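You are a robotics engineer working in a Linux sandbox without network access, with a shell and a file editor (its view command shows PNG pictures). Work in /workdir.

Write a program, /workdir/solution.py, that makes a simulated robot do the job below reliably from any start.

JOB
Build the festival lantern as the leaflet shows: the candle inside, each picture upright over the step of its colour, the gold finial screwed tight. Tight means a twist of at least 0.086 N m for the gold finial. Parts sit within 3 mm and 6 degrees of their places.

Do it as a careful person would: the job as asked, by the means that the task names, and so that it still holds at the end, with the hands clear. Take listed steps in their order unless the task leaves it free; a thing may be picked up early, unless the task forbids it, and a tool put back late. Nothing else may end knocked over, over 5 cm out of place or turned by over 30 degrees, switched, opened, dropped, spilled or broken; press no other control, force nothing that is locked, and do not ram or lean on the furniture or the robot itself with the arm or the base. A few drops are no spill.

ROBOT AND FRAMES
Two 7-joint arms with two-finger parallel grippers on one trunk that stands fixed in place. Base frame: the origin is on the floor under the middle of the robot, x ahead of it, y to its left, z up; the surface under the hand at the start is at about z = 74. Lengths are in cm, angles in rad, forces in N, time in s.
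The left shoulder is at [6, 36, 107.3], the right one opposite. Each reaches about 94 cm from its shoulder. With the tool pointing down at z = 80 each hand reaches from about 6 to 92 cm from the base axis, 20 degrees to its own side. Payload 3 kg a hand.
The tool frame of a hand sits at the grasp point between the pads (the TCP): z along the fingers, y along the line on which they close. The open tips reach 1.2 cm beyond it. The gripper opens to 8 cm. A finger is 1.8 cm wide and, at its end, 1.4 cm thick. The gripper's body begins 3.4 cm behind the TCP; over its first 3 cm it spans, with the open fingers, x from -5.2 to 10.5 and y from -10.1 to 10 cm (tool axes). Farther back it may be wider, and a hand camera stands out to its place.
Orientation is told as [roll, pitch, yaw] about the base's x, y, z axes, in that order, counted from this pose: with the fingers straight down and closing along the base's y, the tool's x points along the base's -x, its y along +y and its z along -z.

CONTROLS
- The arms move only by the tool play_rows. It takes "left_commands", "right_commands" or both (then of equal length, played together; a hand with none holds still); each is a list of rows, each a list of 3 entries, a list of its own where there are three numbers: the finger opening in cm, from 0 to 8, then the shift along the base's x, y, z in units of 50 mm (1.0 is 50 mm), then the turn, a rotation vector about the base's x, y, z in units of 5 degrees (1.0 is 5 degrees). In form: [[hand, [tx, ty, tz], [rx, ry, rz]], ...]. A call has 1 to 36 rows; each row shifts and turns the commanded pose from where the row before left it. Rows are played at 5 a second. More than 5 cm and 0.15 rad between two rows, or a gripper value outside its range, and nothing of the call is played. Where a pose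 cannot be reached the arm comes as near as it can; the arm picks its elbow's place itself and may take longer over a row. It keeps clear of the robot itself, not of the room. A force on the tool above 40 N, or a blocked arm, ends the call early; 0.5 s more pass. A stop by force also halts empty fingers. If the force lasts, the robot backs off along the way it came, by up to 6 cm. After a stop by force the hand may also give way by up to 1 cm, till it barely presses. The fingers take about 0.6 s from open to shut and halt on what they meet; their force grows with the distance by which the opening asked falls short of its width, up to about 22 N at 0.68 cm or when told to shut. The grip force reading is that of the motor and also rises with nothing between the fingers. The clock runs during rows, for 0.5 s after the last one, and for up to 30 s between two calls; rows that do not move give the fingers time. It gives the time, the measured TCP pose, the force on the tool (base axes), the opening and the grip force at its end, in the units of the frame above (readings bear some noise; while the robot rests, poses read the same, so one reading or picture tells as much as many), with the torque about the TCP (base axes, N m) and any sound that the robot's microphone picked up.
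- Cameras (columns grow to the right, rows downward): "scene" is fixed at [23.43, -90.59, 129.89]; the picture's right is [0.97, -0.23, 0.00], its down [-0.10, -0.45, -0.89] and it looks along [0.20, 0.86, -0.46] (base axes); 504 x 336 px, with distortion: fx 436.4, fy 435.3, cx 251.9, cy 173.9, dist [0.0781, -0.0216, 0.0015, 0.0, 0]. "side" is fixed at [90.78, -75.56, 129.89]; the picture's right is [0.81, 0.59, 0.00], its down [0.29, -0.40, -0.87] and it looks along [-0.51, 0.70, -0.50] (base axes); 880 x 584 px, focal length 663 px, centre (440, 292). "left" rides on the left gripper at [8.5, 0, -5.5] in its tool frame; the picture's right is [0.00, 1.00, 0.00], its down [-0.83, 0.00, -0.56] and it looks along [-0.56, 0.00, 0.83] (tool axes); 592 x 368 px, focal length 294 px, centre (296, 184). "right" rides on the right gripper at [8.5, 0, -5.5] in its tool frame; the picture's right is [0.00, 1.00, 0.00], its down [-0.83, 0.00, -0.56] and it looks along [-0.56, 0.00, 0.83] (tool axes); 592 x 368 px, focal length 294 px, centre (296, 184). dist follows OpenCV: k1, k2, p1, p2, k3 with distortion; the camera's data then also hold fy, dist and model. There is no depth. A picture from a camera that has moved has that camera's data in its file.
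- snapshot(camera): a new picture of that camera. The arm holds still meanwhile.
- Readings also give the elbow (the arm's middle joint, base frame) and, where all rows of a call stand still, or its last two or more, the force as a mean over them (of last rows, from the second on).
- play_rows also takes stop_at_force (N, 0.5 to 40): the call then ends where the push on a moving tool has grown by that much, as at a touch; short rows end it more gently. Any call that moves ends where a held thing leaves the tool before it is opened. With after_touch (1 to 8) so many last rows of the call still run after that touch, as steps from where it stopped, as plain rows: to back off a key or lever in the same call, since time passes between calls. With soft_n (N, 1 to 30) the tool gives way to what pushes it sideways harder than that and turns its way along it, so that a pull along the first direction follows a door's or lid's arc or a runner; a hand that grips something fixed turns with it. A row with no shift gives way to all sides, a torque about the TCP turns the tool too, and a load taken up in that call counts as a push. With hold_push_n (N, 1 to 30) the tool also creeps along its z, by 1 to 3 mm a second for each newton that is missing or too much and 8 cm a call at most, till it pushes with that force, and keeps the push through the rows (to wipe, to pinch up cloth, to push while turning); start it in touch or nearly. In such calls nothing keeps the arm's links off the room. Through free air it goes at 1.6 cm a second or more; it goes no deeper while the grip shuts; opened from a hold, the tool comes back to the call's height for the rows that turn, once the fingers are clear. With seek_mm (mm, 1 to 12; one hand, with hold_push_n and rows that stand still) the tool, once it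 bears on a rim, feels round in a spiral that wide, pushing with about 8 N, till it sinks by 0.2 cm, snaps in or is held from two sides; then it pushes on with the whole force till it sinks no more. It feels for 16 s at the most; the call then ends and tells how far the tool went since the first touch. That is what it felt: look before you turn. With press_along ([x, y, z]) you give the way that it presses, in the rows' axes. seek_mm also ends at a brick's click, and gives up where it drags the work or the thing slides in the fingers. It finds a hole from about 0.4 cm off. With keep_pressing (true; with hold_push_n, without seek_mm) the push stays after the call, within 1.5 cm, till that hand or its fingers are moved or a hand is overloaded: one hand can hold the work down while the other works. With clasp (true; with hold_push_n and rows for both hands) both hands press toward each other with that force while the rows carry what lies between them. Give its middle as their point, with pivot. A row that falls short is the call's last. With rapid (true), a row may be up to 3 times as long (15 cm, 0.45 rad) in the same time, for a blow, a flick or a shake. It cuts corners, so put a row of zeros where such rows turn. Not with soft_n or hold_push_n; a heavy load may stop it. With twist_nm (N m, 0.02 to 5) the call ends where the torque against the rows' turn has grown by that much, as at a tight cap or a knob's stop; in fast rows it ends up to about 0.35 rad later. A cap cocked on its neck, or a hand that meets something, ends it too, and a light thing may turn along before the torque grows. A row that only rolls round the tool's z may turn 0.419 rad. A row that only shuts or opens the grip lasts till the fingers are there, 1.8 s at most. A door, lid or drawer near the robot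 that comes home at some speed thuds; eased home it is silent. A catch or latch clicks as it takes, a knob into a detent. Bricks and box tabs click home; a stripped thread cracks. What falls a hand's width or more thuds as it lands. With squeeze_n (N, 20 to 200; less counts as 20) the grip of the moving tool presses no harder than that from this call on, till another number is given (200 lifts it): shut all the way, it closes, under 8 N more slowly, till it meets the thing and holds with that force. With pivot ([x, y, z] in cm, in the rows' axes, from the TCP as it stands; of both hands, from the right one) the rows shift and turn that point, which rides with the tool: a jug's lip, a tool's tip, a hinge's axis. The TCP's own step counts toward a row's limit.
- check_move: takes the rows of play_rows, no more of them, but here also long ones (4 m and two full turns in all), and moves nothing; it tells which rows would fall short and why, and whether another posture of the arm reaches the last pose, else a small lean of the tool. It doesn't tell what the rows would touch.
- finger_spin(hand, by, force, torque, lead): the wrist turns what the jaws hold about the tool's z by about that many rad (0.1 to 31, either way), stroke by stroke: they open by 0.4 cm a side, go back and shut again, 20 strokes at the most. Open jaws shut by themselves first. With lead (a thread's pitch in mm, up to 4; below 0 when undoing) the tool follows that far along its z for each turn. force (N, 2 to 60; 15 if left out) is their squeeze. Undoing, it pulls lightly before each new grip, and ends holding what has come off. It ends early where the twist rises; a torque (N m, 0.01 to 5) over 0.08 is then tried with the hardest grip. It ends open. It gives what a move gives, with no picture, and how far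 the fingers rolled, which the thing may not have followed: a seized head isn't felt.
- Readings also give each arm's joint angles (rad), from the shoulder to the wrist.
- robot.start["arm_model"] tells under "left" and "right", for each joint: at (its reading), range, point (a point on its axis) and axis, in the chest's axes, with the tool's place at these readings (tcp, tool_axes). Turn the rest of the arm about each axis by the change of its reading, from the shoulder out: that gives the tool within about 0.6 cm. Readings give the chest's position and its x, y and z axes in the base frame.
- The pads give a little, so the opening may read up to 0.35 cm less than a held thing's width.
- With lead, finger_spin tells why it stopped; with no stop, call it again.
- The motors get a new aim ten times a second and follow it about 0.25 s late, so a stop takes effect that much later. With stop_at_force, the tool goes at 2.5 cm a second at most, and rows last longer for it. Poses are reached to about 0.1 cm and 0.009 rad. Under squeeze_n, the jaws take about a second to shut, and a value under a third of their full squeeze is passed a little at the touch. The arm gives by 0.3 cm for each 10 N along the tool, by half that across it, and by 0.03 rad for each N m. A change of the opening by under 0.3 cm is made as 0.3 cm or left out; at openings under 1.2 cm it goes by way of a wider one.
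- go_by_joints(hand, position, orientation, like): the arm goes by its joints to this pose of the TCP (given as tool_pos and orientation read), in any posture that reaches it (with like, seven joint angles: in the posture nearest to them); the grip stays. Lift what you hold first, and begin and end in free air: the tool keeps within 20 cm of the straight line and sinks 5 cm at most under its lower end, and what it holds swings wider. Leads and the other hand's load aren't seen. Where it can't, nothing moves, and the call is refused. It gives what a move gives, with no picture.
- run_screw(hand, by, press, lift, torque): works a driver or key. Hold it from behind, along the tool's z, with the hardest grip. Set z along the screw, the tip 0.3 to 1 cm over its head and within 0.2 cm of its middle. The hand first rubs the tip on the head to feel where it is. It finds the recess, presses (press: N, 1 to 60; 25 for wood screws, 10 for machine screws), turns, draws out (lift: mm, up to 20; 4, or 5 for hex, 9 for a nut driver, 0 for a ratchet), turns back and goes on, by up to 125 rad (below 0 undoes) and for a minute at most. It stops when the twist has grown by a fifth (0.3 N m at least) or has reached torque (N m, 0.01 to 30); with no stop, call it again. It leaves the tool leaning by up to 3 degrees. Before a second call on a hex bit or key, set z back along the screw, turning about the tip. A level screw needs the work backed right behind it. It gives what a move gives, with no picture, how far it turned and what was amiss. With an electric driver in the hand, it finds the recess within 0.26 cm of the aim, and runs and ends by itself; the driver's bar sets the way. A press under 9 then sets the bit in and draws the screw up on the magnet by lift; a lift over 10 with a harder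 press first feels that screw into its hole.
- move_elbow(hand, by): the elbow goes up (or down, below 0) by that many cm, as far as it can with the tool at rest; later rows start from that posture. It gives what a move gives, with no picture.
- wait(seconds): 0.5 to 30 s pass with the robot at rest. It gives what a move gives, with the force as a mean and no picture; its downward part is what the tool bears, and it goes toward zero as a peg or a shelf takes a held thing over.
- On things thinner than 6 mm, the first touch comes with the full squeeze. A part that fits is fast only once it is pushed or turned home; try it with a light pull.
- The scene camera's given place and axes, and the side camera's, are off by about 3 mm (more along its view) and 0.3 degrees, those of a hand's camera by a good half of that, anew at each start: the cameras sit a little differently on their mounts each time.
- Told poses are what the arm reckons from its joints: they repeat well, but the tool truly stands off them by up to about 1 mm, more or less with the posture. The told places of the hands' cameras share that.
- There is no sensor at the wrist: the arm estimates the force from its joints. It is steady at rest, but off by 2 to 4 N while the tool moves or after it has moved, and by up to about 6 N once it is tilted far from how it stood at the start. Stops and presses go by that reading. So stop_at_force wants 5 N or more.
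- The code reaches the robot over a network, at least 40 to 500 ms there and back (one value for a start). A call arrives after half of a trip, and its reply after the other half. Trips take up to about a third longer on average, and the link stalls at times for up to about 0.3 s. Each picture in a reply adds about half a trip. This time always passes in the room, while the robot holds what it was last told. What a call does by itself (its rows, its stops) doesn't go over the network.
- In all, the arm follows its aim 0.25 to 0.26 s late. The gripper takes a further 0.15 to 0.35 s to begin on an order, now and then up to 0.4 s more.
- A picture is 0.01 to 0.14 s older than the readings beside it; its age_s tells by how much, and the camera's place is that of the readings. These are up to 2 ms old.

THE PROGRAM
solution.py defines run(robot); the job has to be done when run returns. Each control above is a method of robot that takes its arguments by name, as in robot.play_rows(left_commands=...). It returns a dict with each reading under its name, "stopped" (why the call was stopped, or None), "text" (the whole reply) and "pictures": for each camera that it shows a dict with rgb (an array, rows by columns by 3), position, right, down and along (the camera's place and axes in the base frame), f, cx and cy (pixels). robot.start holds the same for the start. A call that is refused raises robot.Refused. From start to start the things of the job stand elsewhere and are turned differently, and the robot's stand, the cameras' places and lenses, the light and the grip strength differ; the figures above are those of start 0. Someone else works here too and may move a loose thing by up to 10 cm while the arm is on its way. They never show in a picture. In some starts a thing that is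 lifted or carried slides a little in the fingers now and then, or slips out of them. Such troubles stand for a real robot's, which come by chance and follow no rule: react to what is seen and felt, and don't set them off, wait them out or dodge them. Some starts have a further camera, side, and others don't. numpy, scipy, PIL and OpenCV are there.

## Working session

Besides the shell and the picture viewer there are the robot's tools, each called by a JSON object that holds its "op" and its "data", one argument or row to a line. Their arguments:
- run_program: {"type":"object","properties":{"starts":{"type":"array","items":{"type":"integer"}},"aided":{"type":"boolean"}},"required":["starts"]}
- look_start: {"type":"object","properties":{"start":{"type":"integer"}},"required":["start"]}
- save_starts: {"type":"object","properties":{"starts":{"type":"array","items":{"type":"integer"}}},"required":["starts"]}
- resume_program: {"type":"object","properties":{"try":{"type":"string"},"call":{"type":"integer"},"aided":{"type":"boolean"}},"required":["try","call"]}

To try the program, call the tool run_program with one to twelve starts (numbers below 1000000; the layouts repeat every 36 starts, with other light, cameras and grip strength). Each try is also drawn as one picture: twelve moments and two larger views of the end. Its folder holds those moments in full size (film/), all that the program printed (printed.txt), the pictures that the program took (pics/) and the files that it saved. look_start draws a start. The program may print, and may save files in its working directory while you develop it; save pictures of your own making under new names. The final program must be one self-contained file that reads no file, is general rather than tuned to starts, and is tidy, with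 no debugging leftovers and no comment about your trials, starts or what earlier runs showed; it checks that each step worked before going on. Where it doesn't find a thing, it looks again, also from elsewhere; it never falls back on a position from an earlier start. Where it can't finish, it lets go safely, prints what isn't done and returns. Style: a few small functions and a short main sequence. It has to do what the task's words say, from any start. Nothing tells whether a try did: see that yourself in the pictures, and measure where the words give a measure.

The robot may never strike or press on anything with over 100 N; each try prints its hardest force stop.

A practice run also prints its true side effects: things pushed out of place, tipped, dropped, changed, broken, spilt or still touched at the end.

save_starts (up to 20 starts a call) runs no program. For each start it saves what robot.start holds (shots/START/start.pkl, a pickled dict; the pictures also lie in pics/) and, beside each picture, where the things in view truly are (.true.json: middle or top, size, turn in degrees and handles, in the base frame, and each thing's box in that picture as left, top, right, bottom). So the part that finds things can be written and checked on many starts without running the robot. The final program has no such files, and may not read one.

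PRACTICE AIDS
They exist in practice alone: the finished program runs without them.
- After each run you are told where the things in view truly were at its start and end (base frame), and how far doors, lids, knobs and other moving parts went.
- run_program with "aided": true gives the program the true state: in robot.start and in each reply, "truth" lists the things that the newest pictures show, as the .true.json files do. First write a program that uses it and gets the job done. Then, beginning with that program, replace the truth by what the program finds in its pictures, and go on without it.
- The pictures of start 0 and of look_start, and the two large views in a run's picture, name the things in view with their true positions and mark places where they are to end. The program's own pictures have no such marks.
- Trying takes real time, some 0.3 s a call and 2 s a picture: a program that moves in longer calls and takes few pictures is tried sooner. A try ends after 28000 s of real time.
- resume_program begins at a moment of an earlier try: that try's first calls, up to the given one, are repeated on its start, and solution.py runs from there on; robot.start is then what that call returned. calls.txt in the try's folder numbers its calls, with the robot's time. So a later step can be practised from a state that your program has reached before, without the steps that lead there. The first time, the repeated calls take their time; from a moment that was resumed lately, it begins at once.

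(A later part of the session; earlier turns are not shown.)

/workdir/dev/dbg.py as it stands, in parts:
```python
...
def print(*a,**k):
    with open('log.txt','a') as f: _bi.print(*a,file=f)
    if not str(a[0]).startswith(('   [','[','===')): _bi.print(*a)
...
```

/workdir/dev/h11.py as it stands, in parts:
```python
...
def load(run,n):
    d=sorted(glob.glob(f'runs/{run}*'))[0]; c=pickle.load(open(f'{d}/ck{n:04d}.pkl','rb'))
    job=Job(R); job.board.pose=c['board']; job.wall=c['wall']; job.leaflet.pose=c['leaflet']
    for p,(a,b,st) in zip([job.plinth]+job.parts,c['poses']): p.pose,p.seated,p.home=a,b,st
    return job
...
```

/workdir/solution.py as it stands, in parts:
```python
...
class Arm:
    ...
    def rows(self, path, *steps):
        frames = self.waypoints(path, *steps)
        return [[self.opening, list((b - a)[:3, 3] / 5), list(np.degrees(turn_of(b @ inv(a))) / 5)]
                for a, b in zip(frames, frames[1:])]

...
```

{"op": "run_program", "data": {
  "starts": [91,92,94,95,96,97,98,99,100,102,103,105]
}}

```text
start 91: the program ran to its end; ended at 1066 s after 463 calls; force stops 0; side effects: none; picture: runs/076_start91/film.png
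truly, at the start (base frame, cm): lantern plinth middle [48.9, -2.7, 76.4], turned 177.0 degrees; battery candle middle [32.7, -20.2, 77.1], turned -173.0 degrees; lantern post middle [44.0, 29.9, 81.4], turned -91.0 degrees; lantern post middle [43.9, 23.9, 81.4], turned -91.0 degrees; lantern post middle [43.8, 17.9, 81.4], turned -91.0 degrees; lantern post middle [43.7, 11.9, 81.4], turned -91.0 degrees; yellow picture panel middle [42.1, -18.6, 80.4], turned -1.0 degrees; blue picture panel middle [42.0, -24.2, 80.4], turned -1.0 degrees; orange picture panel middle [41.9, -29.8, 80.4], turned -1.0 degrees; purple picture panel middle [41.8, -35.4, 80.4], turned -1.0 degrees; top frame middle [55.4, 15.9, 79.3], turned -77.0 degrees; large roof middle [60.1, -32.3, 76.7], turned 12.0 degrees; small roof middle [52.8, 35.8, 76.4], turned -68.0 degrees; gold finial middle [36.0, 19.8, 76.8], turned 17.0 degrees; green craft board middle [52.4, -2.8, 75.3], turned -91.0 degrees; yellow t-shirt middle [71.6, -51.1, 75.2], its own corners (two of the hem, then the upper outer ends) [[59.1, -44.0, 74.2], [60.4, -43.7, 75.2], [69.2, -52.2, 75.6], [69.7, -53.8, 74.5]], the middle of its top edge [61.9, -58.3, 74.9], 25% lying open
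truly, at the end (base frame, cm): lantern plinth middle [48.9, -2.7, 76.4], turned 177.0 degrees; battery candle middle [48.9, -2.7, 79.3], turned 158.0 degrees; lantern post middle [44.2, 2.6, 82.8], turned -94.0 degrees; lantern post middle [54.2, 2.0, 82.8], turned -94.0 degrees; lantern post middle [43.6, -7.4, 82.8], turned -95.0 degrees; lantern post middle [53.6, -8.0, 82.8], turned -94.0 degrees; yellow picture panel middle [49.2, 2.3, 82.8], turned -3.0 degrees; blue picture panel middle [43.9, -2.4, 82.8], turned 87.0 degrees; orange picture panel middle [48.6, -7.7, 82.8], turned -3.0 degrees; purple picture panel middle [53.9, -3.0, 82.8], turned 87.0 degrees; top frame middle [49.0, -2.7, 92.4], turned -94.0 degrees; large roof middle [48.9, -2.8, 91.1], turned 86.0 degrees; small roof middle [48.9, -2.8, 94.0], turned -94.0 degrees; gold finial middle [49.0, -2.7, 97.0], turned -35.0 degrees
Setback: the fingers do not get round the purple panel.
The lantern is built and the finial is tight.

start 92: the program ran to its end; ended at 784 s after 383 calls; force stops 0; side effects: none; picture: runs/076_start92/film.png
truly, at the start (base frame, cm): lantern plinth middle [50.2, -2.5, 76.4], turned 107.0 degrees; battery candle middle [26.2, 15.5, 77.8], turned -164.0 degrees; lantern post middle [32.9, 31.6, 81.4], turned -90.0 degrees; lantern post middle [32.9, 25.6, 81.4], turned -90.0 degrees; lantern post middle [32.9, 19.6, 81.4], turned -90.0 degrees; lantern post middle [33.0, 13.6, 81.4], turned -90.0 degrees; yellow picture panel middle [32.1, -16.9, 80.4], turned 0.0 degrees; blue picture panel middle [32.2, -22.5, 80.4], turned 0.0 degrees; orange picture panel middle [32.2, -28.1, 80.4], turned 0.0 degrees; purple picture panel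 middle [32.2, -33.7, 80.4], turned 0.0 degrees; top frame middle [45.3, 17.0, 79.3], turned 18.0 degrees; large roof middle [49.6, -27.1, 76.7], turned 98.0 degrees; small roof middle [48.6, 34.9, 76.6], turned 166.0 degrees; gold finial middle [26.9, -9.0, 76.8], turned -122.0 degrees; lantern leaflet middle [75.8, 25.1, 87.3], turned -92.0 degrees; yellow t-shirt middle [61.6, -51.1, 75.2], its own corners (two of the hem, then the upper outer ends) [[49.1, -44.0, 74.2], [50.4, -43.7, 75.2], [59.2, -52.2, 75.6], [59.7, -53.8, 74.5]], the middle of its top edge [51.9, -58.3, 74.9], 25% lying open
truly, at the end (base frame, cm): lantern plinth middle [50.1, -2.5, 76.4], turned 107.0 degrees; battery candle middle [50.2, -2.5, 79.3], turned -114.0 degrees; lantern post middle [53.5, 3.8, 82.8], turned -163.0 degrees; lantern post middle [43.9, 0.8, 82.8], turned -73.0 degrees; lantern post middle [56.4, -5.8, 82.8], turned -73.0 degrees; lantern post middle [46.8, -8.7, 82.8], turned -73.0 degrees; yellow picture panel middle [54.9, -1.0, 82.8], turned 107.0 degrees; blue picture panel middle [48.6, 2.3, 82.8], turned 17.0 degrees; orange picture panel middle [45.2, -3.9, 82.8], turned 107.0 degrees; purple picture panel middle [51.6, -7.2, 82.8], turned 17.0 degrees; top frame middle [50.1, -2.5, 92.4], turned 17.0 degrees; large roof middle [50.1, -2.6, 91.1], turned 106.0 degrees; small roof middle [50.1, -2.5, 94.0], turned 107.0 degrees; gold finial middle [50.1, -2.5, 97.0], turned -111.0 degrees; yellow t-shirt middle [61.6, -51.1, 75.2], its own corners (two of the hem, then the upper outer ends) [[49.1, -44.0, 74.2], [50.4, -43.7, 75.2], [59.2, -52.2, 75.6], [59.7, -53.8, 74.5]], the middle of its top edge [51.9, -58.3, 74.9], 25% lying open
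The lantern is built and the finial is tight.

start 94: the program ran to its end; ended at 725 s after 373 calls; force stops 0; side effects: none; picture: runs/076_start94/film.png
truly, at the start (base frame, cm): lantern plinth middle [54.5, 2.1, 76.4], turned 96.0 degrees; battery candle middle [33.5, -6.0, 77.8], turned 93.0 degrees; lantern post middle [37.7, 36.5, 81.4], turned -91.0 degrees; lantern post middle [37.6, 30.5, 81.4], turned -91.0 degrees; lantern post middle [37.5, 24.5, 81.4], turned -91.0 degrees; lantern post middle [37.5, 18.5, 81.4], turned -91.0 degrees; yellow picture panel middle [36.1, -12.0, 80.4], turned -1.0 degrees; blue picture panel middle [36.1, -17.6, 80.4], turned -1.0 degrees; orange picture panel middle [36.0, -23.2, 80.4], turned -1.0 degrees; purple picture panel middle [36.0, -28.8, 80.4], turned -1.0 degrees; top frame middle [51.9, 22.2, 79.3], turned 179.0 degrees; large roof middle [56.4, -24.0, 76.7], turned -122.0 degrees; small roof middle [57.8, 36.6, 76.6], turned 30.0 degrees; gold finial middle [29.5, 7.1, 76.8], turned -126.0 degrees; lantern leaflet middle [82.5, 26.8, 87.3], turned -81.0 degrees; green craft board middle [46.3, 3.9, 75.3], turned -91.0 degrees
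truly, at the end (base frame, cm): lantern plinth middle [54.5, 2.1, 76.4], turned 96.0 degrees; battery candle middle [54.5, 2.1, 79.3], turned 128.0 degrees; lantern post middle [58.9, 7.6, 82.8], turned -85.0 degrees; lantern post middle [49.0, 6.6, 82.8], turned -86.0 degrees; lantern post middle [60.0, -2.3, 82.8], turned -85.0 degrees; lantern post middle [50.0, -3.4, 82.8], turned -85.0 degrees; yellow picture panel middle [59.5, 2.5, 82.8], turned 96.0 degrees; blue picture panel middle [53.9, 7.1, 82.8], turned 6.0 degrees; orange picture panel middle [49.5, 1.6, 82.8], turned 95.0 degrees; purple picture panel middle [54.9, -2.9, 82.8], turned 6.0 degrees; top frame middle [54.5, 2.1, 92.4], turned -174.0 degrees; large roof middle [54.4, 2.1, 91.1], turned -84.0 degrees; small roof middle [54.4, 2.1, 94.0], turned 6.0 degrees; gold finial middle [54.5, 2.1, 97.0], turned -127.0 degrees
The lantern is built and the finial is tight.

start 95: the program ran to its end; ended at 743 s after 382 calls; force stops 0; side effects: none; picture: runs/076_start95/film.png
truly, at the start (base frame, cm): lantern plinth middle [58.1, -5.1, 76.4], turned -90.0 degrees; battery candle middle [43.1, -1.9, 77.8], turned 88.0 degrees; lantern post middle [43.2, 27.5, 81.4], turned -90.0 degrees; lantern post middle [43.2, 21.5, 81.4], turned -90.0 degrees; lantern post middle [43.2, 15.5, 81.4], turned -90.0 degrees; lantern post middle [43.2, 9.5, 81.4], turned -90.0 degrees; yellow picture panel middle [42.1, -21.0, 80.4], turned 0.0 degrees; blue picture panel middle [42.1, -26.6, 80.4], turned 0.0 degrees; orange picture panel middle [42.1, -32.2, 80.4], turned 0.0 degrees; purple picture panel middle [42.1, -37.8, 80.4], turned 0.0 degrees; top frame middle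 [60.7, 12.7, 79.3], turned -90.0 degrees; large roof middle [64.2, -31.0, 76.7], turned 80.0 degrees; small roof middle [57.9, 27.5, 76.6], turned -99.0 degrees; gold finial middle [38.9, -11.7, 76.8], turned -124.0 degrees; lantern leaflet middle [83.0, 21.9, 87.3], turned -88.0 degrees; green craft board middle [52.1, -5.1, 75.3], turned -90.0 degrees
truly, at the end (base frame, cm): lantern plinth middle [58.1, -5.1, 76.4], turned -90.0 degrees; battery candle middle [58.2, -5.1, 79.3], turned 45.0 degrees; lantern post middle [53.2, 0.0, 82.8], turned -91.0 degrees; lantern post middle [63.2, -0.1, 82.8], turned -91.0 degrees; lantern post middle [53.1, -10.0, 82.8], turned -90.0 degrees; lantern post middle [63.1, -10.1, 82.8], turned -91.0 degrees; yellow picture panel middle [53.1, -4.9, 82.8], turned 89.0 degrees; blue picture panel middle [58.1, -10.1, 82.8], turned -1.0 degrees; orange picture panel middle [63.2, -5.2, 82.8], turned 89.0 degrees; purple picture panel middle [58.2, -0.1, 82.8], turned -1.0 degrees; top frame middle [58.1, -5.1, 92.4], turned -91.0 degrees; large roof middle [58.1, -5.1, 91.1], turned 89.0 degrees; small roof middle [58.1, -5.0, 94.0], turned -91.0 degrees; gold finial middle [58.1, -5.1, 97.0], turned -132.0 degrees
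The lantern is built and the finial is tight.

start 96: the program ran to its end; ended at 882 s after 399 calls; force stops 0; side effects: none; picture: runs/076_start96/film.png
truly, at the start (base frame, cm): lantern plinth middle [61.9, -3.4, 76.4], turned -10.0 degrees; battery candle middle [33.1, 24.5, 77.1], turned -80.0 degrees; lantern post middle [43.5, 31.3, 81.4], turned -90.0 degrees; lantern post middle [43.5, 25.3, 81.4], turned -90.0 degrees; lantern post middle [43.5, 19.3, 81.4], turned -90.0 degrees; lantern post middle [43.5, 13.3, 81.4], turned -90.0 degrees; yellow picture panel middle [42.5, -17.2, 80.4], turned 0.0 degrees; blue picture panel middle [42.5, -22.8, 80.4], turned 0.0 degrees; orange picture panel middle [42.5, -28.4, 80.4], turned 0.0 degrees; purple picture panel middle [42.5, -34.0, 80.4], turned 0.0 degrees; top frame middle [61.0, 16.6, 79.3], turned -90.0 degrees; large roof middle [64.9, -29.2, 76.7], turned -78.0 degrees; small roof middle [61.1, 34.0, 76.6], turned 141.0 degrees; gold finial middle [49.3, 9.9, 76.8], turned -61.0 degrees; green craft board middle [52.5, -1.2, 75.3], turned -90.0 degrees; lantern leaflet middle [82.9, 30.7, 87.3], turned -87.0 degrees
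truly, at the end (base frame, cm): lantern plinth middle [61.9, -3.4, 76.4], turned -10.0 degrees; battery candle middle [61.9, -3.4, 79.3], turned 178.0 degrees; lantern post middle [57.8, 2.4, 82.8], turned -102.0 degrees; lantern post middle [67.7, 0.7, 82.8], turned -100.0 degrees; lantern post middle [56.1, -7.4, 82.8], turned -100.0 degrees; lantern post middle [66.0, -9.2, 82.8], turned -101.0 degrees; yellow picture panel middle [60.9, -8.3, 82.8], turned -11.0 degrees; blue picture panel middle [66.8, -4.3, 82.8], turned 79.0 degrees; orange picture panel middle [62.8, 1.5, 82.8], turned -11.0 degrees; purple picture panel middle [57.0, -2.4, 82.8], turned 79.0 degrees; top frame middle [61.9, -3.4, 92.4], turned -101.0 degrees; large roof middle [61.9, -3.3, 91.1], turned -11.0 degrees; small roof middle [61.9, -3.4, 94.0], turned 79.0 degrees; gold finial middle [61.9, -3.4, 97.0], turned -139.0 degrees
Setback: the finial does not get tight.
The lantern is built and the finial is tight.

start 97: the program ran to its end; ended at 998 s after 405 calls; force stops 0; side effects: none; picture: runs/076_start97/film.png
truly, at the start (base frame, cm): lantern plinth middle [68.2, -2.9, 76.4], turned -90.0 degrees; battery candle middle [47.3, -11.9, 77.8], turned 31.0 degrees; lantern post middle [53.5, 29.7, 81.4], turned -90.0 degrees; lantern post middle [53.4, 23.7, 81.4], turned -90.0 degrees; lantern post middle [53.4, 17.7, 81.4], turned -90.0 degrees; lantern post middle [53.3, 11.7, 81.4], turned -90.0 degrees; yellow picture panel middle [52.0, -18.8, 80.4], turned 0.0 degrees; blue picture panel middle [52.0, -24.4, 80.4], turned 0.0 degrees; orange picture panel middle [52.0, -30.0, 80.4], turned 0.0 degrees; purple picture panel middle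 [51.9, -35.6, 80.4], turned 0.0 degrees; top frame middle [64.6, 18.6, 79.3], turned -99.0 degrees; large roof middle [71.6, -31.5, 76.7], turned -4.0 degrees; small roof middle [68.2, 35.7, 76.3], turned 20.0 degrees; gold finial middle [49.7, -2.9, 76.8], turned 82.0 degrees; green craft board middle [62.2, -2.8, 75.3], turned -90.0 degrees; yellow t-shirt middle [81.6, -51.1, 75.2], its own corners (two of the hem, then the upper outer ends) [[69.1, -44.0, 74.2], [70.4, -43.7, 75.2], [79.2, -52.2, 75.6], [79.7, -53.7, 74.5]], the middle of its top edge [71.9, -58.3, 74.9], 25% lying open
truly, at the end (base frame, cm): lantern plinth middle [68.2, -2.9, 76.4], turned -91.0 degrees; battery candle middle [68.2, -2.9, 79.3], turned 60.0 degrees; lantern post middle [63.3, 2.2, 82.8], turned -91.0 degrees; lantern post middle [73.3, 2.0, 82.8], turned 0.0 degrees; lantern post middle [63.1, -7.8, 82.8], turned -91.0 degrees; lantern post middle [73.1, -8.0, 82.8], turned -92.0 degrees; yellow picture panel middle [63.2, -2.7, 82.8], turned 88.0 degrees; blue picture panel middle [68.1, -7.9, 82.8], turned -2.0 degrees; orange picture panel middle [73.2, -3.1, 82.8], turned 88.0 degrees; purple picture panel middle [68.4, 2.1, 82.8], turned -2.0 degrees; top frame middle [68.2, -2.9, 92.4], turned -2.0 degrees; large roof middle [68.2, -2.9, 91.1], turned -2.0 degrees; small roof middle [68.2, -2.9, 94.0], turned -1.0 degrees; gold finial middle [68.2, -2.9, 97.0], turned 113.0 degrees
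Setback: the fingers do not get round the large roof.
The lantern is built and the finial is tight.

start 98: the program ran to its end; ended at 764 s after 382 calls; force stops 0; side effects: none; picture: runs/076_start98/film.png
truly, at the start (base frame, cm): lantern plinth middle [49.6, -5.5, 76.4], turned 95.0 degrees; battery candle middle [29.3, 13.0, 77.8], turned 43.0 degrees; lantern post middle [36.3, 26.8, 81.4], turned -88.0 degrees; lantern post middle [36.5, 20.8, 81.4], turned -88.0 degrees; lantern post middle [36.7, 14.8, 81.4], turned -88.0 degrees; lantern post middle [37.0, 8.8, 81.4], turned -88.0 degrees; yellow picture panel middle [37.0, -21.7, 80.4], turned 2.0 degrees; blue picture panel middle [37.2, -27.3, 80.4], turned 2.0 degrees; orange picture panel middle [37.4, -32.9, 80.4], turned 2.0 degrees; purple picture panel middle [37.6, -38.5, 80.4], turned 2.0 degrees; top frame middle [54.3, 12.8, 79.3], turned -88.0 degrees; large roof middle [59.7, -31.6, 76.7], turned -148.0 degrees; small roof middle [45.6, 27.7, 76.6], turned 142.0 degrees; gold finial middle [32.3, -14.4, 76.8], turned -66.0 degrees; yellow t-shirt middle [66.6, -56.1, 75.2], its own corners (two of the hem, then the upper outer ends) [[54.1, -49.0, 74.2], [55.4, -48.7, 75.2], [64.2, -57.2, 75.6], [64.7, -58.8, 74.5]], the middle of its top edge [56.9, -63.3, 74.9], 25% lying open; lantern leaflet middle [84.8, 10.0, 87.3], turned -83.0 degrees
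truly, at the end (base frame, cm): lantern plinth middle [49.6, -5.5, 76.4], turned 95.0 degrees; lantern post middle [54.2, -0.1, 82.8], turned -86.0 degrees; lantern post middle [44.2, -0.9, 82.8], turned -87.0 degrees; lantern post middle [55.0, -10.1, 82.8], turned -85.0 degrees; lantern post middle [45.0, -10.9, 82.8], turned -85.0 degrees; yellow picture panel middle [54.6, -5.1, 82.8], turned 95.0 degrees; blue picture panel middle [49.1, -0.5, 82.8], turned 6.0 degrees; orange picture panel middle [44.6, -5.9, 82.8], turned 95.0 degrees; purple picture panel middle [50.0, -10.5, 82.8], turned 4.0 degrees; top frame middle [49.6, -5.5, 92.4], turned -86.0 degrees; large roof middle [49.6, -5.5, 91.1], turned -86.0 degrees; small roof middle [49.5, -5.5, 94.0], turned 95.0 degrees; gold finial middle [49.6, -5.5, 97.0], turned -47.0 degrees
The lantern is built and the finial is tight.

start 99: the program ran to its end; ended at 922 s after 404 calls; force stops 0; side effects: none; picture: runs/076_start99/film.png
truly, at the start (base frame, cm): lantern plinth middle [56.1, -5.4, 76.4], turned 174.0 degrees; battery candle middle [30.9, -13.3, 77.8], turned 87.0 degrees; lantern post middle [38.5, 31.3, 81.4], turned -90.0 degrees; lantern post middle [38.5, 25.3, 81.4], turned -90.0 degrees; lantern post middle [38.5, 19.3, 81.4], turned -90.0 degrees; lantern post middle [38.5, 13.3, 81.4], turned -90.0 degrees; yellow picture panel middle [37.5, -17.2, 80.4], turned 0.0 degrees; blue picture panel middle [37.5, -22.8, 80.4], turned 0.0 degrees; orange picture panel middle [37.5, -28.4, 80.4], turned 0.0 degrees; purple picture panel middle [37.5, -34.0, 80.4], turned 0.0 degrees; top frame middle [51.3, 14.6, 79.3], turned 17.0 degrees; large roof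 middle [56.6, -25.9, 76.7], turned -109.0 degrees; small roof middle [59.9, 36.9, 76.4], turned -169.0 degrees; gold finial middle [29.1, 8.8, 76.2], turned -61.0 degrees; lantern leaflet middle [82.7, 21.8, 87.3], turned -72.0 degrees; green craft board middle [47.5, -1.2, 75.3], turned -90.0 degrees
truly, at the end (base frame, cm): lantern plinth middle [56.1, -5.4, 76.4], turned 174.0 degrees; battery candle middle [56.1, -5.4, 79.3], turned 108.0 degrees; lantern post middle [51.7, 0.1, 82.8], turned -99.0 degrees; lantern post middle [61.6, -0.9, 82.8], turned -96.0 degrees; lantern post middle [50.6, -9.8, 82.8], turned -97.0 degrees; lantern post middle [60.5, -10.9, 82.8], turned -97.0 degrees; yellow picture panel middle [56.6, -0.4, 82.8], turned -6.0 degrees; blue picture panel middle [51.1, -4.8, 82.8], turned 84.0 degrees; orange picture panel middle [55.5, -10.3, 82.8], turned -7.0 degrees; purple picture panel middle [61.0, -6.0, 82.8], turned 83.0 degrees; top frame middle [56.1, -5.4, 92.4], turned -6.0 degrees; large roof middle [56.1, -5.4, 91.1], turned -97.0 degrees; small roof middle [56.1, -5.3, 94.0], turned 84.0 degrees; gold finial middle [56.1, -5.4, 97.0], turned -172.0 degrees
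The lantern is built and the finial is tight.

start 100: the program ran to its end; ended at 900 s after 409 calls; force stops 0; side effects: none; picture: runs/076_start100/film.png
truly, at the start (base frame, cm): lantern plinth middle [47.9, -8.6, 76.4], turned -100.0 degrees; battery candle middle [28.7, -7.3, 77.8], turned -179.0 degrees; lantern post middle [32.0, 24.6, 81.4], turned -89.0 degrees; lantern post middle [32.1, 18.6, 81.4], turned -89.0 degrees; lantern post middle [32.3, 12.6, 81.4], turned -89.0 degrees; lantern post middle [32.4, 6.6, 81.4], turned -89.0 degrees; yellow picture panel middle [32.0, -23.9, 80.4], turned 1.0 degrees; blue picture panel middle [32.2, -29.5, 80.4], turned 1.0 degrees; orange picture panel middle [32.3, -35.1, 80.4], turned 1.0 degrees; purple picture panel middle [32.4, -40.7, 80.4], turned 1.0 degrees; top frame middle [49.8, 10.3, 79.3], turned -89.0 degrees; large roof middle [51.0, -36.2, 76.7], turned -156.0 degrees; small roof middle [44.0, 25.1, 76.6], turned 124.0 degrees; gold finial middle [25.9, 8.5, 76.8], turned -126.0 degrees; yellow t-shirt middle [61.6, -56.1, 75.2], its own corners (two of the hem, then the upper outer ends) [[49.1, -49.0, 74.2], [50.4, -48.7, 75.2], [59.2, -57.2, 75.6], [59.7, -58.8, 74.5]], the middle of its top edge [51.9, -63.3, 74.9], 25% lying open; lantern leaflet middle [81.0, 11.3, 87.3], turned -85.0 degrees
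truly, at the end (base frame, cm): lantern plinth middle [47.9, -8.6, 76.4], turned -101.0 degrees; battery candle middle [47.9, -8.6, 79.3], turned 129.0 degrees; lantern post middle [43.9, -2.7, 82.8], turned 170.0 degrees; lantern post middle [53.7, -4.6, 82.8], turned -101.0 degrees; lantern post middle [42.1, -12.6, 82.8], turned -102.0 degrees; lantern post middle [51.9, -14.4, 82.8], turned -101.0 degrees; yellow picture panel middle [43.0, -7.6, 82.8], turned 79.0 degrees; blue picture panel middle [46.9, -13.5, 82.8], turned 169.0 degrees; orange picture panel middle [52.8, -9.6, 82.8], turned 79.0 degrees; purple picture panel middle [48.8, -3.6, 82.8], turned 169.0 degrees; top frame middle [47.9, -8.6, 92.4], turned -101.0 degrees; large roof middle [47.9, -8.6, 91.1], turned -101.0 degrees; small roof middle [47.9, -8.6, 94.0], turned 79.0 degrees; gold finial middle [47.9, -8.6, 97.0], turned -170.0 degrees
Setback: the lantern is not where it was.
The lantern is built and the finial is tight.

start 102: the program ran to its end; ended at 876 s after 378 calls; force stops 0; side effects: none; picture: runs/076_start102/film.png
truly, at the start (base frame, cm): lantern plinth middle [68.3, -4.9, 76.4], turned -112.0 degrees; battery candle middle [43.6, -21.7, 76.7], turned 6.0 degrees; lantern post middle [53.5, 31.3, 81.4], turned -90.0 degrees; lantern post middle [53.5, 25.3, 81.4], turned -90.0 degrees; lantern post middle [53.5, 19.3, 81.4], turned -90.0 degrees; lantern post middle [53.5, 13.3, 81.4], turned -90.0 degrees; yellow picture panel middle [52.5, -17.2, 80.4], turned 0.0 degrees; blue picture panel middle [52.5, -22.8, 80.4], turned 0.0 degrees; orange picture panel middle [52.5, -28.4, 80.4], turned 0.0 degrees; purple picture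 panel middle [52.5, -34.0, 80.4], turned 0.0 degrees; top frame middle [71.0, 16.6, 79.3], turned -90.0 degrees; large roof middle [72.9, -28.3, 76.7], turned -155.0 degrees; small roof middle [63.5, 30.6, 76.6], turned -29.0 degrees; gold finial middle [51.2, 1.7, 76.8], turned 107.0 degrees; green craft board middle [62.5, -1.2, 75.3], turned -90.0 degrees; lantern leaflet middle [94.0, 25.4, 87.3], turned -81.0 degrees
truly, at the end (base frame, cm): lantern plinth middle [68.3, -4.9, 76.4], turned -112.0 degrees; battery candle middle [68.3, -4.8, 79.4], turned 76.0 degrees; lantern post middle [65.6, 1.7, 82.8], turned -114.0 degrees; lantern post middle [74.9, -2.2, 82.8], turned -24.0 degrees; lantern post middle [61.7, -7.6, 82.8], turned -114.0 degrees; lantern post middle [71.0, -11.4, 82.8], turned -113.0 degrees; yellow picture panel middle [63.6, -3.0, 82.8], turned 67.0 degrees; blue picture panel middle [66.2, -9.5, 82.8], turned 157.0 degrees; orange picture panel middle [72.8, -6.9, 82.8], turned 67.0 degrees; purple picture panel middle [70.2, -0.3, 82.8], turned 157.0 degrees; top frame middle [68.2, -4.9, 92.4], turned -23.0 degrees; large roof middle [68.3, -4.9, 91.1], turned -113.0 degrees; small roof middle [68.3, -4.8, 94.0], turned -23.0 degrees; gold finial middle [68.2, -4.9, 97.0], turned 52.0 degrees
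The lantern is built and the finial is tight.

start 103: the program ran to its end; ended at 1092 s after 498 calls; force stops 1, the hardest at 40 N; side effects: none; picture: runs/076_start103/film.png
truly, at the start (base frame, cm): lantern plinth middle [48.5, -0.1, 76.4], turned -90.0 degrees; battery candle middle [26.5, 30.9, 77.8], turned -55.0 degrees; lantern post middle [33.8, 32.5, 81.4], turned -90.0 degrees; lantern post middle [33.7, 26.5, 81.4], turned -90.0 degrees; lantern post middle [33.7, 20.5, 81.4], turned -90.0 degrees; lantern post middle [33.6, 14.5, 81.4], turned -90.0 degrees; yellow picture panel middle [32.4, -16.0, 80.4], turned 0.0 degrees; blue picture panel middle [32.4, -21.6, 80.4], turned 0.0 degrees; orange picture panel middle [32.3, -27.2, 80.4], turned 0.0 degrees; purple picture panel middle [32.3, -32.8, 80.4], turned 0.0 degrees; top frame middle [47.3, 16.9, 79.3], turned -7.0 degrees; large roof middle [48.3, -28.8, 76.7], turned 13.0 degrees; small roof middle [48.2, 32.1, 76.6], turned -172.0 degrees; gold finial middle [24.0, -27.3, 76.3], turned 14.0 degrees; lantern leaflet middle [79.1, 19.4, 87.3], turned -92.0 degrees; green craft board middle [42.5, 0.0, 75.3], turned -90.0 degrees
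truly, at the end (base frame, cm): lantern plinth middle [48.5, -0.1, 76.4], turned -90.0 degrees; battery candle middle [48.6, 0.0, 79.3], turned 2.0 degrees; lantern post middle [43.6, 5.0, 82.8], turned 179.0 degrees; lantern post middle [53.6, 4.9, 82.8], turned -91.0 degrees; lantern post middle [43.5, -5.0, 82.8], turned -92.0 degrees; lantern post middle [53.5, -5.1, 82.8], turned -90.0 degrees; yellow picture panel middle [43.6, 0.1, 82.8], turned 88.0 degrees; blue picture panel middle [48.4, -5.1, 82.8], turned 178.0 degrees; orange picture panel middle [53.6, -0.2, 82.8], turned -92.0 degrees; purple picture panel middle [48.7, 4.9, 82.8], turned 178.0 degrees; top frame middle [48.6, -0.1, 92.4], turned -1.0 degrees; large roof middle [48.6, -0.1, 91.1], turned -2.0 degrees; small roof middle [48.6, 0.0, 94.0], turned 179.0 degrees; gold finial middle [48.6, -0.1, 97.0], turned 59.0 degrees; yellow t-shirt middle [61.6, -51.1, 75.2], its own corners (two of the hem, then the upper outer ends) [[49.1, -44.0, 74.2], [50.4, -43.7, 75.2], [59.2, -52.2, 75.6], [59.7, -53.8, 74.5]], the middle of its top edge [51.9, -58.3, 74.9], 25% lying open
Setback: the orange panel left the fingers.
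Setback: the fingers do not get under the orange panel.
Setback: no hand can take the finial.
The lantern is built and the finial is tight.

start 105: the program ran to its end; ended at 839 s after 407 calls; force stops 0; side effects: none; picture: runs/076_start105/film.png
truly, at the start (base frame, cm): lantern plinth middle [48.6, -7.3, 76.4], turned -91.0 degrees; battery candle middle [29.3, -6.8, 77.8], turned 78.0 degrees; lantern post middle [34.1, 25.4, 81.4], turned -91.0 degrees; lantern post middle [34.0, 19.4, 81.4], turned -91.0 degrees; lantern post middle [33.9, 13.4, 81.4], turned -91.0 degrees; lantern post middle [33.8, 7.4, 81.4], turned -91.0 degrees; yellow picture panel middle [32.4, -23.1, 80.4], turned -1.0 degrees; blue picture panel middle [32.3, -28.7, 80.4], turned -1.0 degrees; orange picture panel middle [32.2, -34.2, 80.4], turned -1.0 degrees; purple picture panel middle [32.1, -39.8, 80.4], turned -1.0 degrees; top frame middle [49.5, 9.4, 79.3], turned -97.0 degrees; large roof middle [52.3, -37.2, 76.7], turned 24.0 degrees; small roof middle [42.3, 30.8, 76.4], turned 9.0 degrees; gold finial middle [23.7, -30.0, 76.2], turned -50.0 degrees; lantern leaflet middle [72.4, 13.3, 87.3], turned -92.0 degrees; yellow t-shirt middle [61.6, -56.1, 75.2], its own corners (two of the hem, then the upper outer ends) [[49.1, -49.0, 74.2], [50.4, -48.7, 75.2], [59.2, -57.2, 75.6], [59.7, -58.8, 74.5]], the middle of its top edge [51.9, -63.3, 74.9], 25% lying open
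truly, at the end (base frame, cm): lantern plinth middle [48.6, -7.3, 76.4], turned -91.0 degrees; battery candle middle [48.6, -7.3, 79.3], turned 26.0 degrees; lantern post middle [43.7, -2.2, 82.8], turned 179.0 degrees; lantern post middle [53.7, -2.4, 82.8], turned -92.0 degrees; lantern post middle [43.5, -12.2, 82.8], turned -93.0 degrees; lantern post middle [53.5, -12.4, 82.8], turned -91.0 degrees; yellow picture panel middle [43.6, -7.2, 82.8], turned 88.0 degrees; blue picture panel middle [48.4, -12.3, 82.8], turned -2.0 degrees; orange picture panel middle [53.6, -7.4, 82.8], turned 88.0 degrees; purple picture panel middle [48.8, -2.3, 82.8], turned 178.0 degrees; top frame middle [48.6, -7.3, 92.4], turned -92.0 degrees; large roof middle [48.7, -7.3, 91.1], turned 89.0 degrees; small roof middle [48.6, -7.2, 94.0], turned -2.0 degrees; gold finial middle [48.6, -7.3, 97.0], turned 34.0 degrees
Setback: the fingers do not get round the top frame.
The lantern is built and the finial is tight.
```

```bash
cd /workdir; cmp solution.py sol_076.py && cmp solution.py runs/076_start103/solution.py && echo same; for s in 96 103; do echo "== $s"; cat runs/076_start$s/printed.txt; grep -n "finger_spin\|go_by" runs/076_start$s/calls.txt; done; for s in 91 92 94 95 97 98 99 100 102 105; do echo $s $(grep -c finger_spin runs/076_start$s/calls.txt); done; ls runs/076_start103/film
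```

```text
same
== 96
Setback: the finial does not get tight.
The lantern is built and the finial is tight.
24:24 54.1 s go_by_joints
71:71 129.7 s go_by_joints
368:368 685.2 s finger_spin
369:369 746.9 s finger_spin
370:370 794.8 s finger_spin
379:379 817.3 s go_by_joints
392:392 869.8 s finger_spin
== 103
Setback: the orange panel left the fingers.
Setback: the fingers do not get under the orange panel.
Setback: no hand can take the finial.
The lantern is built and the finial is tight.
237:237 461.4 s go_by_joints
250:250 492.4 s go_by_joints
261:261 511.0 s go_by_joints
265:265 520.0 s go_by_joints
489:489 979.8 s finger_spin
490:490 1042.5 s finger_spin
491:491 1079.5 s finger_spin
91 3
92 3
94 3
95 3
97 3
98 3
99 3
100 3
102 3
105 3
00_0s.png
01_46s.png
02_74s.png
03_115s.png
04_162s.png
05_229s.png
06_290s.png
07_433s.png
08_611s.png
09_799s.png
10_894s.png
11_1092s.png
```

View /workdir/runs/076_start103/film.png

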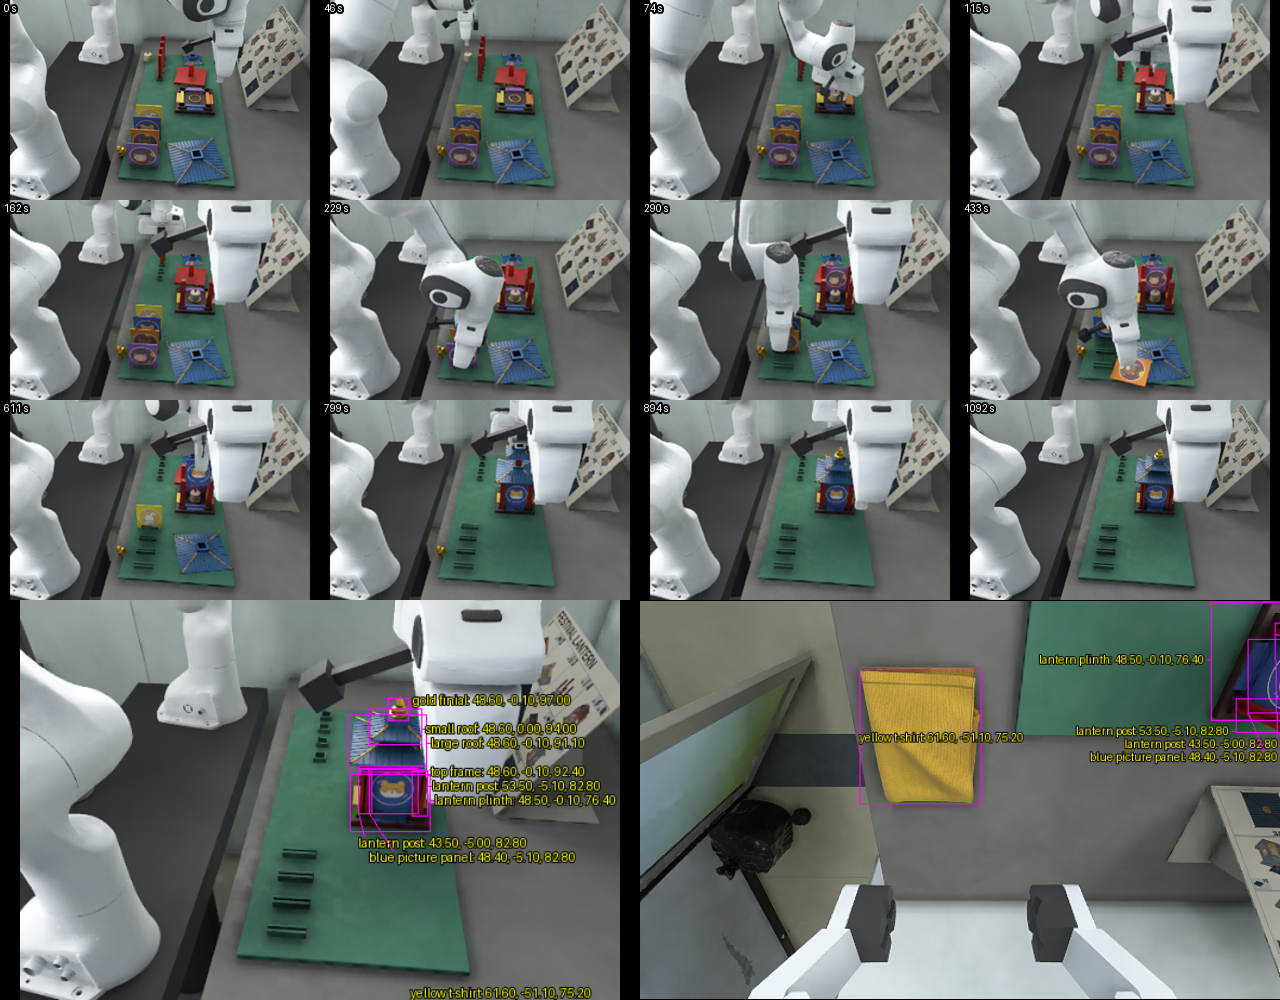

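View /workdir/runs/076_start96/film.png

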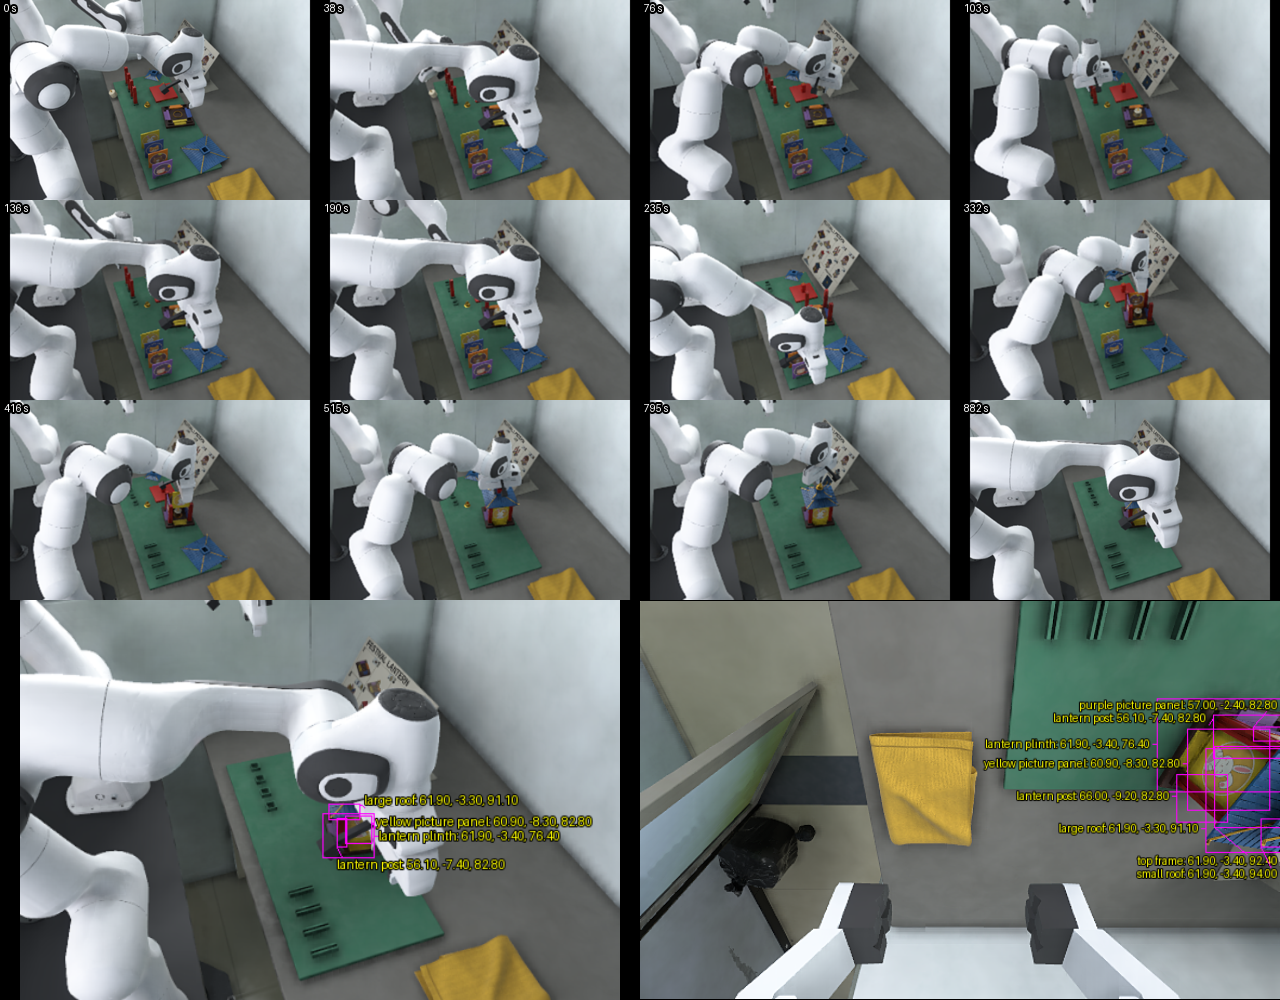

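```bash
cd /workdir; cmp solution.py sol_076.py && echo same; python - <<'E'
import cv2,glob,json,numpy as np
# pictures of start 103 in which the orange side is seen face-on or the orange panel is large
fs=sorted(glob.glob('runs/076_start103/pics/*_[lr]*t.png')); rows=[]
for f in fs:
    h=cv2.cvtColor(cv2.imread(f),cv2.COLOR_BGR2HSV); m=(abs(h[...,0]*2.-28)<8)&(h[...,1]>130)&(h[...,2]>80)
    rows.append((f.split('/')[-1][:-4],int(m.sum())))
print(' '.join(f'{n}:{c}' for n,c in rows if int(n[:3])>195))
E
ls runs/076_start98/pics | grep png | sed -n 14,30p | tr '\n' ' '
```

```text
same
198_right:3481 204_left:4338 206_left:2012 211_left:3634 214_left:4227 217_left:272 219_left:1132 223_right:2892 225_right:592 228_right:7431 230_right:8299 233_right:15224 235_right:16443 240_left:569 242_left:161 245_right:2907 248_right:2107 250_right:7425 252_right:8289 260_right:7293 262_right:8706 270_right:7846 272_right:9111 278_right:17418 280_right:19134 285_right:3230 292_right:4912 294_right:4873 299_right:1930 302_right:3485 307_right:4003 309_right:1424 313_right:3011 316_right:3072 319_right:3843 321_right:3536 323_right:3501 325_right:3512 329_right:3644 331_right:3433 335_right:2858 340_left:45 342_left:0 346_left:0 348_left:0 350_left:0 353_left:0 355_left:3143 357_left:3734 361_left:5033 363_left:5951 367_left:5206 370_left:0 372_left:0 376_left:0 379_left:0 382_left:3403 384_left:3232 387_left:4205 389_left:6029 393_left:7626 396_left:2134 398_left:121 400_left:73 405_left:53 408_left:38 411_left:139 413_left:97 415_left:98 417_left:83 421_left:56 425_right:63 427_right:0 430_right:0 433_right:63 435_right:3 437_right:0 441_right:0 444_right:0 447_right:0 449_right:0 451_right:23 456_right:55 460_left:47 462_left:0 464_left:5 468_left:0 470_left:0 473_left:0 476_left:12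 478_left:16 481_left:18 483_left:11 485_left:12 489_left:43 491_left:29 493_left:70 496_right:24 498_right:35 501_right:0 503_right:0 508_left:0 511_left:0 515_left:0 517_left:0 520_left:0 523_left:41 525_left:31 530_left:3 533_right:4 535_right:24 539_right:9 548_right:19 550_right:9
032_left.png 036_left.png 041_left.png 044_left.png 050_left.png 054_left.png 056_left.png 061_left.png 063_left.png 067_left.png 071_left.png 073_left.png 076_left.png 081_left.png 084_left.png 086_left.png 091_left.png 
```

```bash
cd /workdir; python - <<'E'
import cv2,numpy as np
L=[('103','000_scene'),('103','280_right'),('103','313_right'),('103','363_left'),('103','393_left'),('103','389_left'),('98','091_left'),('98','000_scene')]
ims=[]
for s,n in L:
    im=cv2.imread(f'runs/076_start{s}/pics/{n}.png')
    if s=='103' and 'scene' in n: im=im[150:300,150:390]
    im=cv2.resize(im,(592,368),interpolation=cv2.INTER_CUBIC); cv2.putText(im,s+' '+n,(5,20),0,.7,(0,0,255),2); ims.append(im)
cv2.imwrite('dev/a.png',np.vstack([np.hstack(ims[k:k+2]) for k in range(0,len(ims),2)]))
E
```

```text
(no output)
```

View /workdir/dev/a.png

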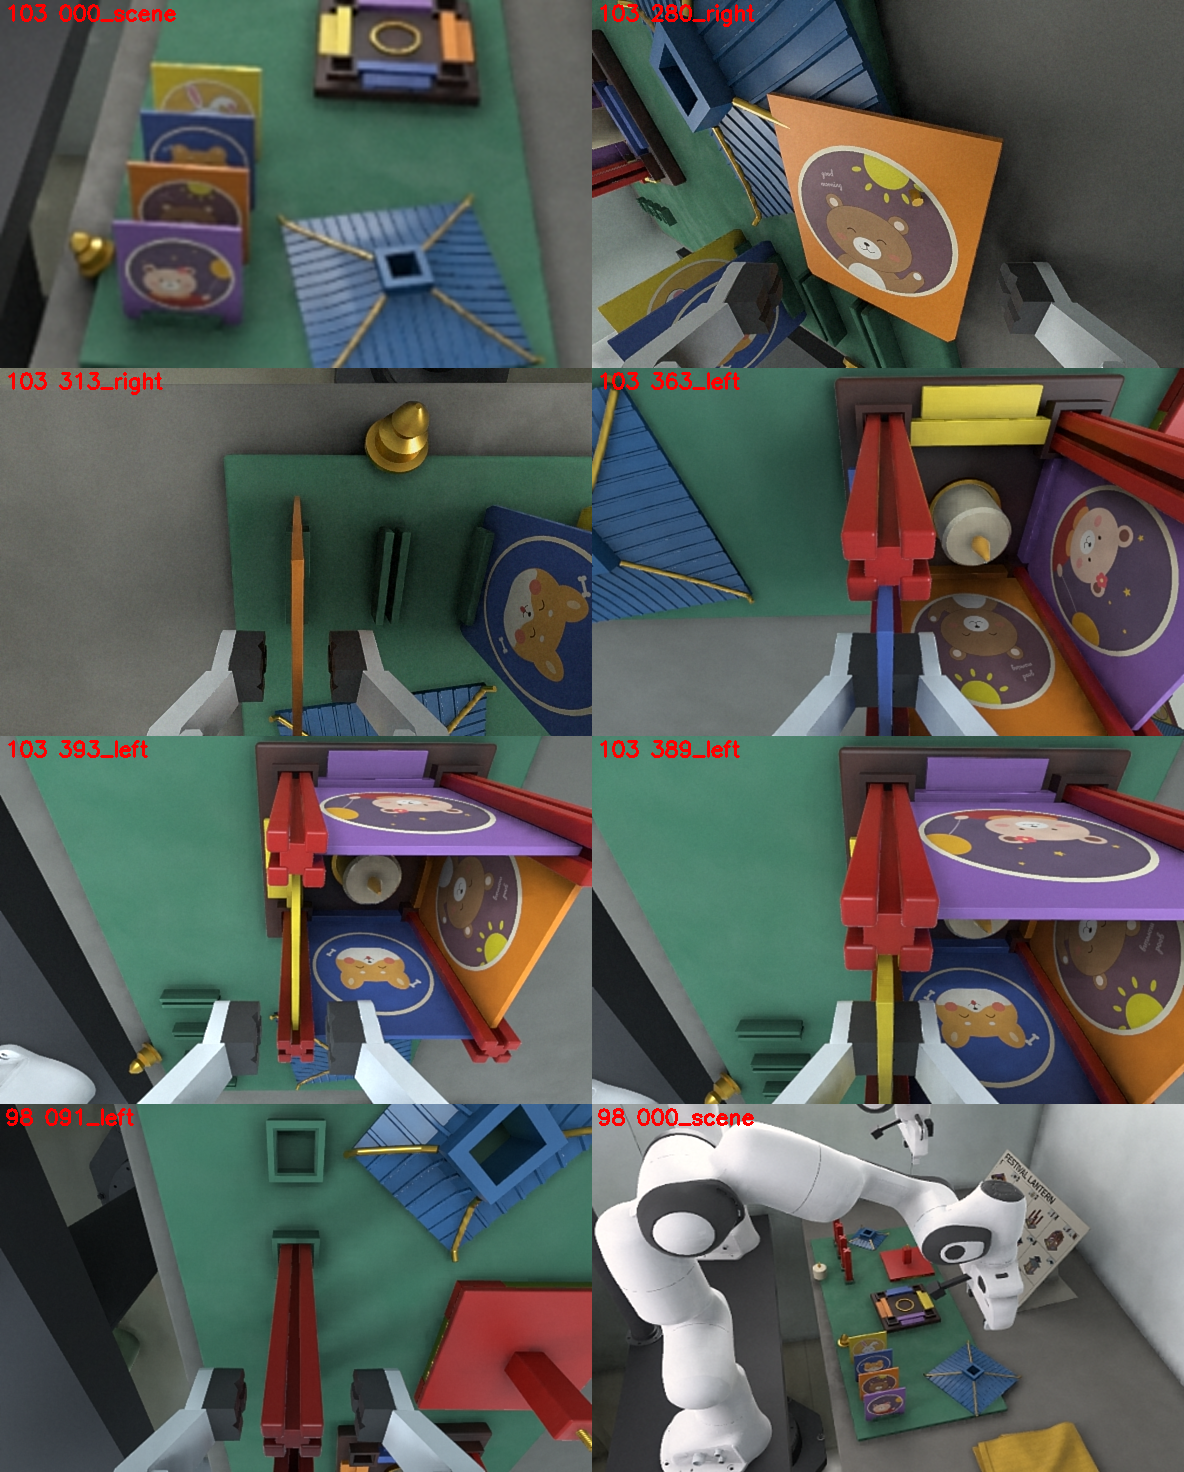

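```bash
cd /workdir; python - <<'E'
import cv2,glob,json,numpy as np
PL={91:(48.9,-2.7),92:(50.1,-2.5),94:(54.5,2.1),95:(58.1,-5.1),96:(61.9,-3.4),97:(68.2,-2.9),98:(49.6,-5.5),99:(56.1,-5.4),100:(47.9,-8.6),102:(68.3,-4.9),103:(48.5,-0.1),105:(48.6,-7.3)}
ims=[]
for s,p in PL.items():
    best=None
    for f in sorted(glob.glob(f'runs/076_start{s}/pics/*_[lr]*t.png')):
        c=json.load(open(f[:-4]+'.json')) if glob.glob(f[:-4]+'.json') else None
        if not c: continue
        pos=np.array(c.get('position',c.get('pos')))
        if np.hypot(*(pos[:2]-p))>13: continue
        im=cv2.imread(f); h=cv2.cvtColor(im,cv2.COLOR_BGR2HSV).astype(float); H=h[...,0]*2; ok=(h[...,1]>90)&(h[...,2]>40)
        pu=((abs(H-272)<20)&ok).sum(); orr=((abs(H-28)<8)&ok).sum(); bl=((abs(H-225)<15)&ok).sum()
        d=np.array([*p,80.2])-pos; u=np.array([d@c['right'],d@c['down']])/(d@c['along'])*294+(296,184)
        x,y=u.round().astype(int)
        if not(5<x<587 and 5<y<363): continue
        cream=(h[y-5:y+5,x-5:x+5,1]<110).mean()
        if pu>1500 and orr>1500 and bl>1500 and cream>.3: best=(f,im)
    im=cv2.resize(best[1],(474,294),interpolation=cv2.INTER_AREA) if best else np.zeros((294,474,3),np.uint8)
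    cv2.putText(im,f'{s} '+(best[0].split('/')[-1][:-4] if best else ''),(5,20),0,.7,(0,0,255),2); ims.append(im)
cv2.imwrite('dev/a.png',np.vstack([np.hstack(ims[k:k+3]) for k in range(0,12,3)]))
E
cat > solution.py <<'E'
def run(robot):
    print('stopped:', robot.start.get('stopped'))
    print(robot.start.get('text', '')[:500])
E
```

```text
(no output)
```

View /workdir/dev/a.png

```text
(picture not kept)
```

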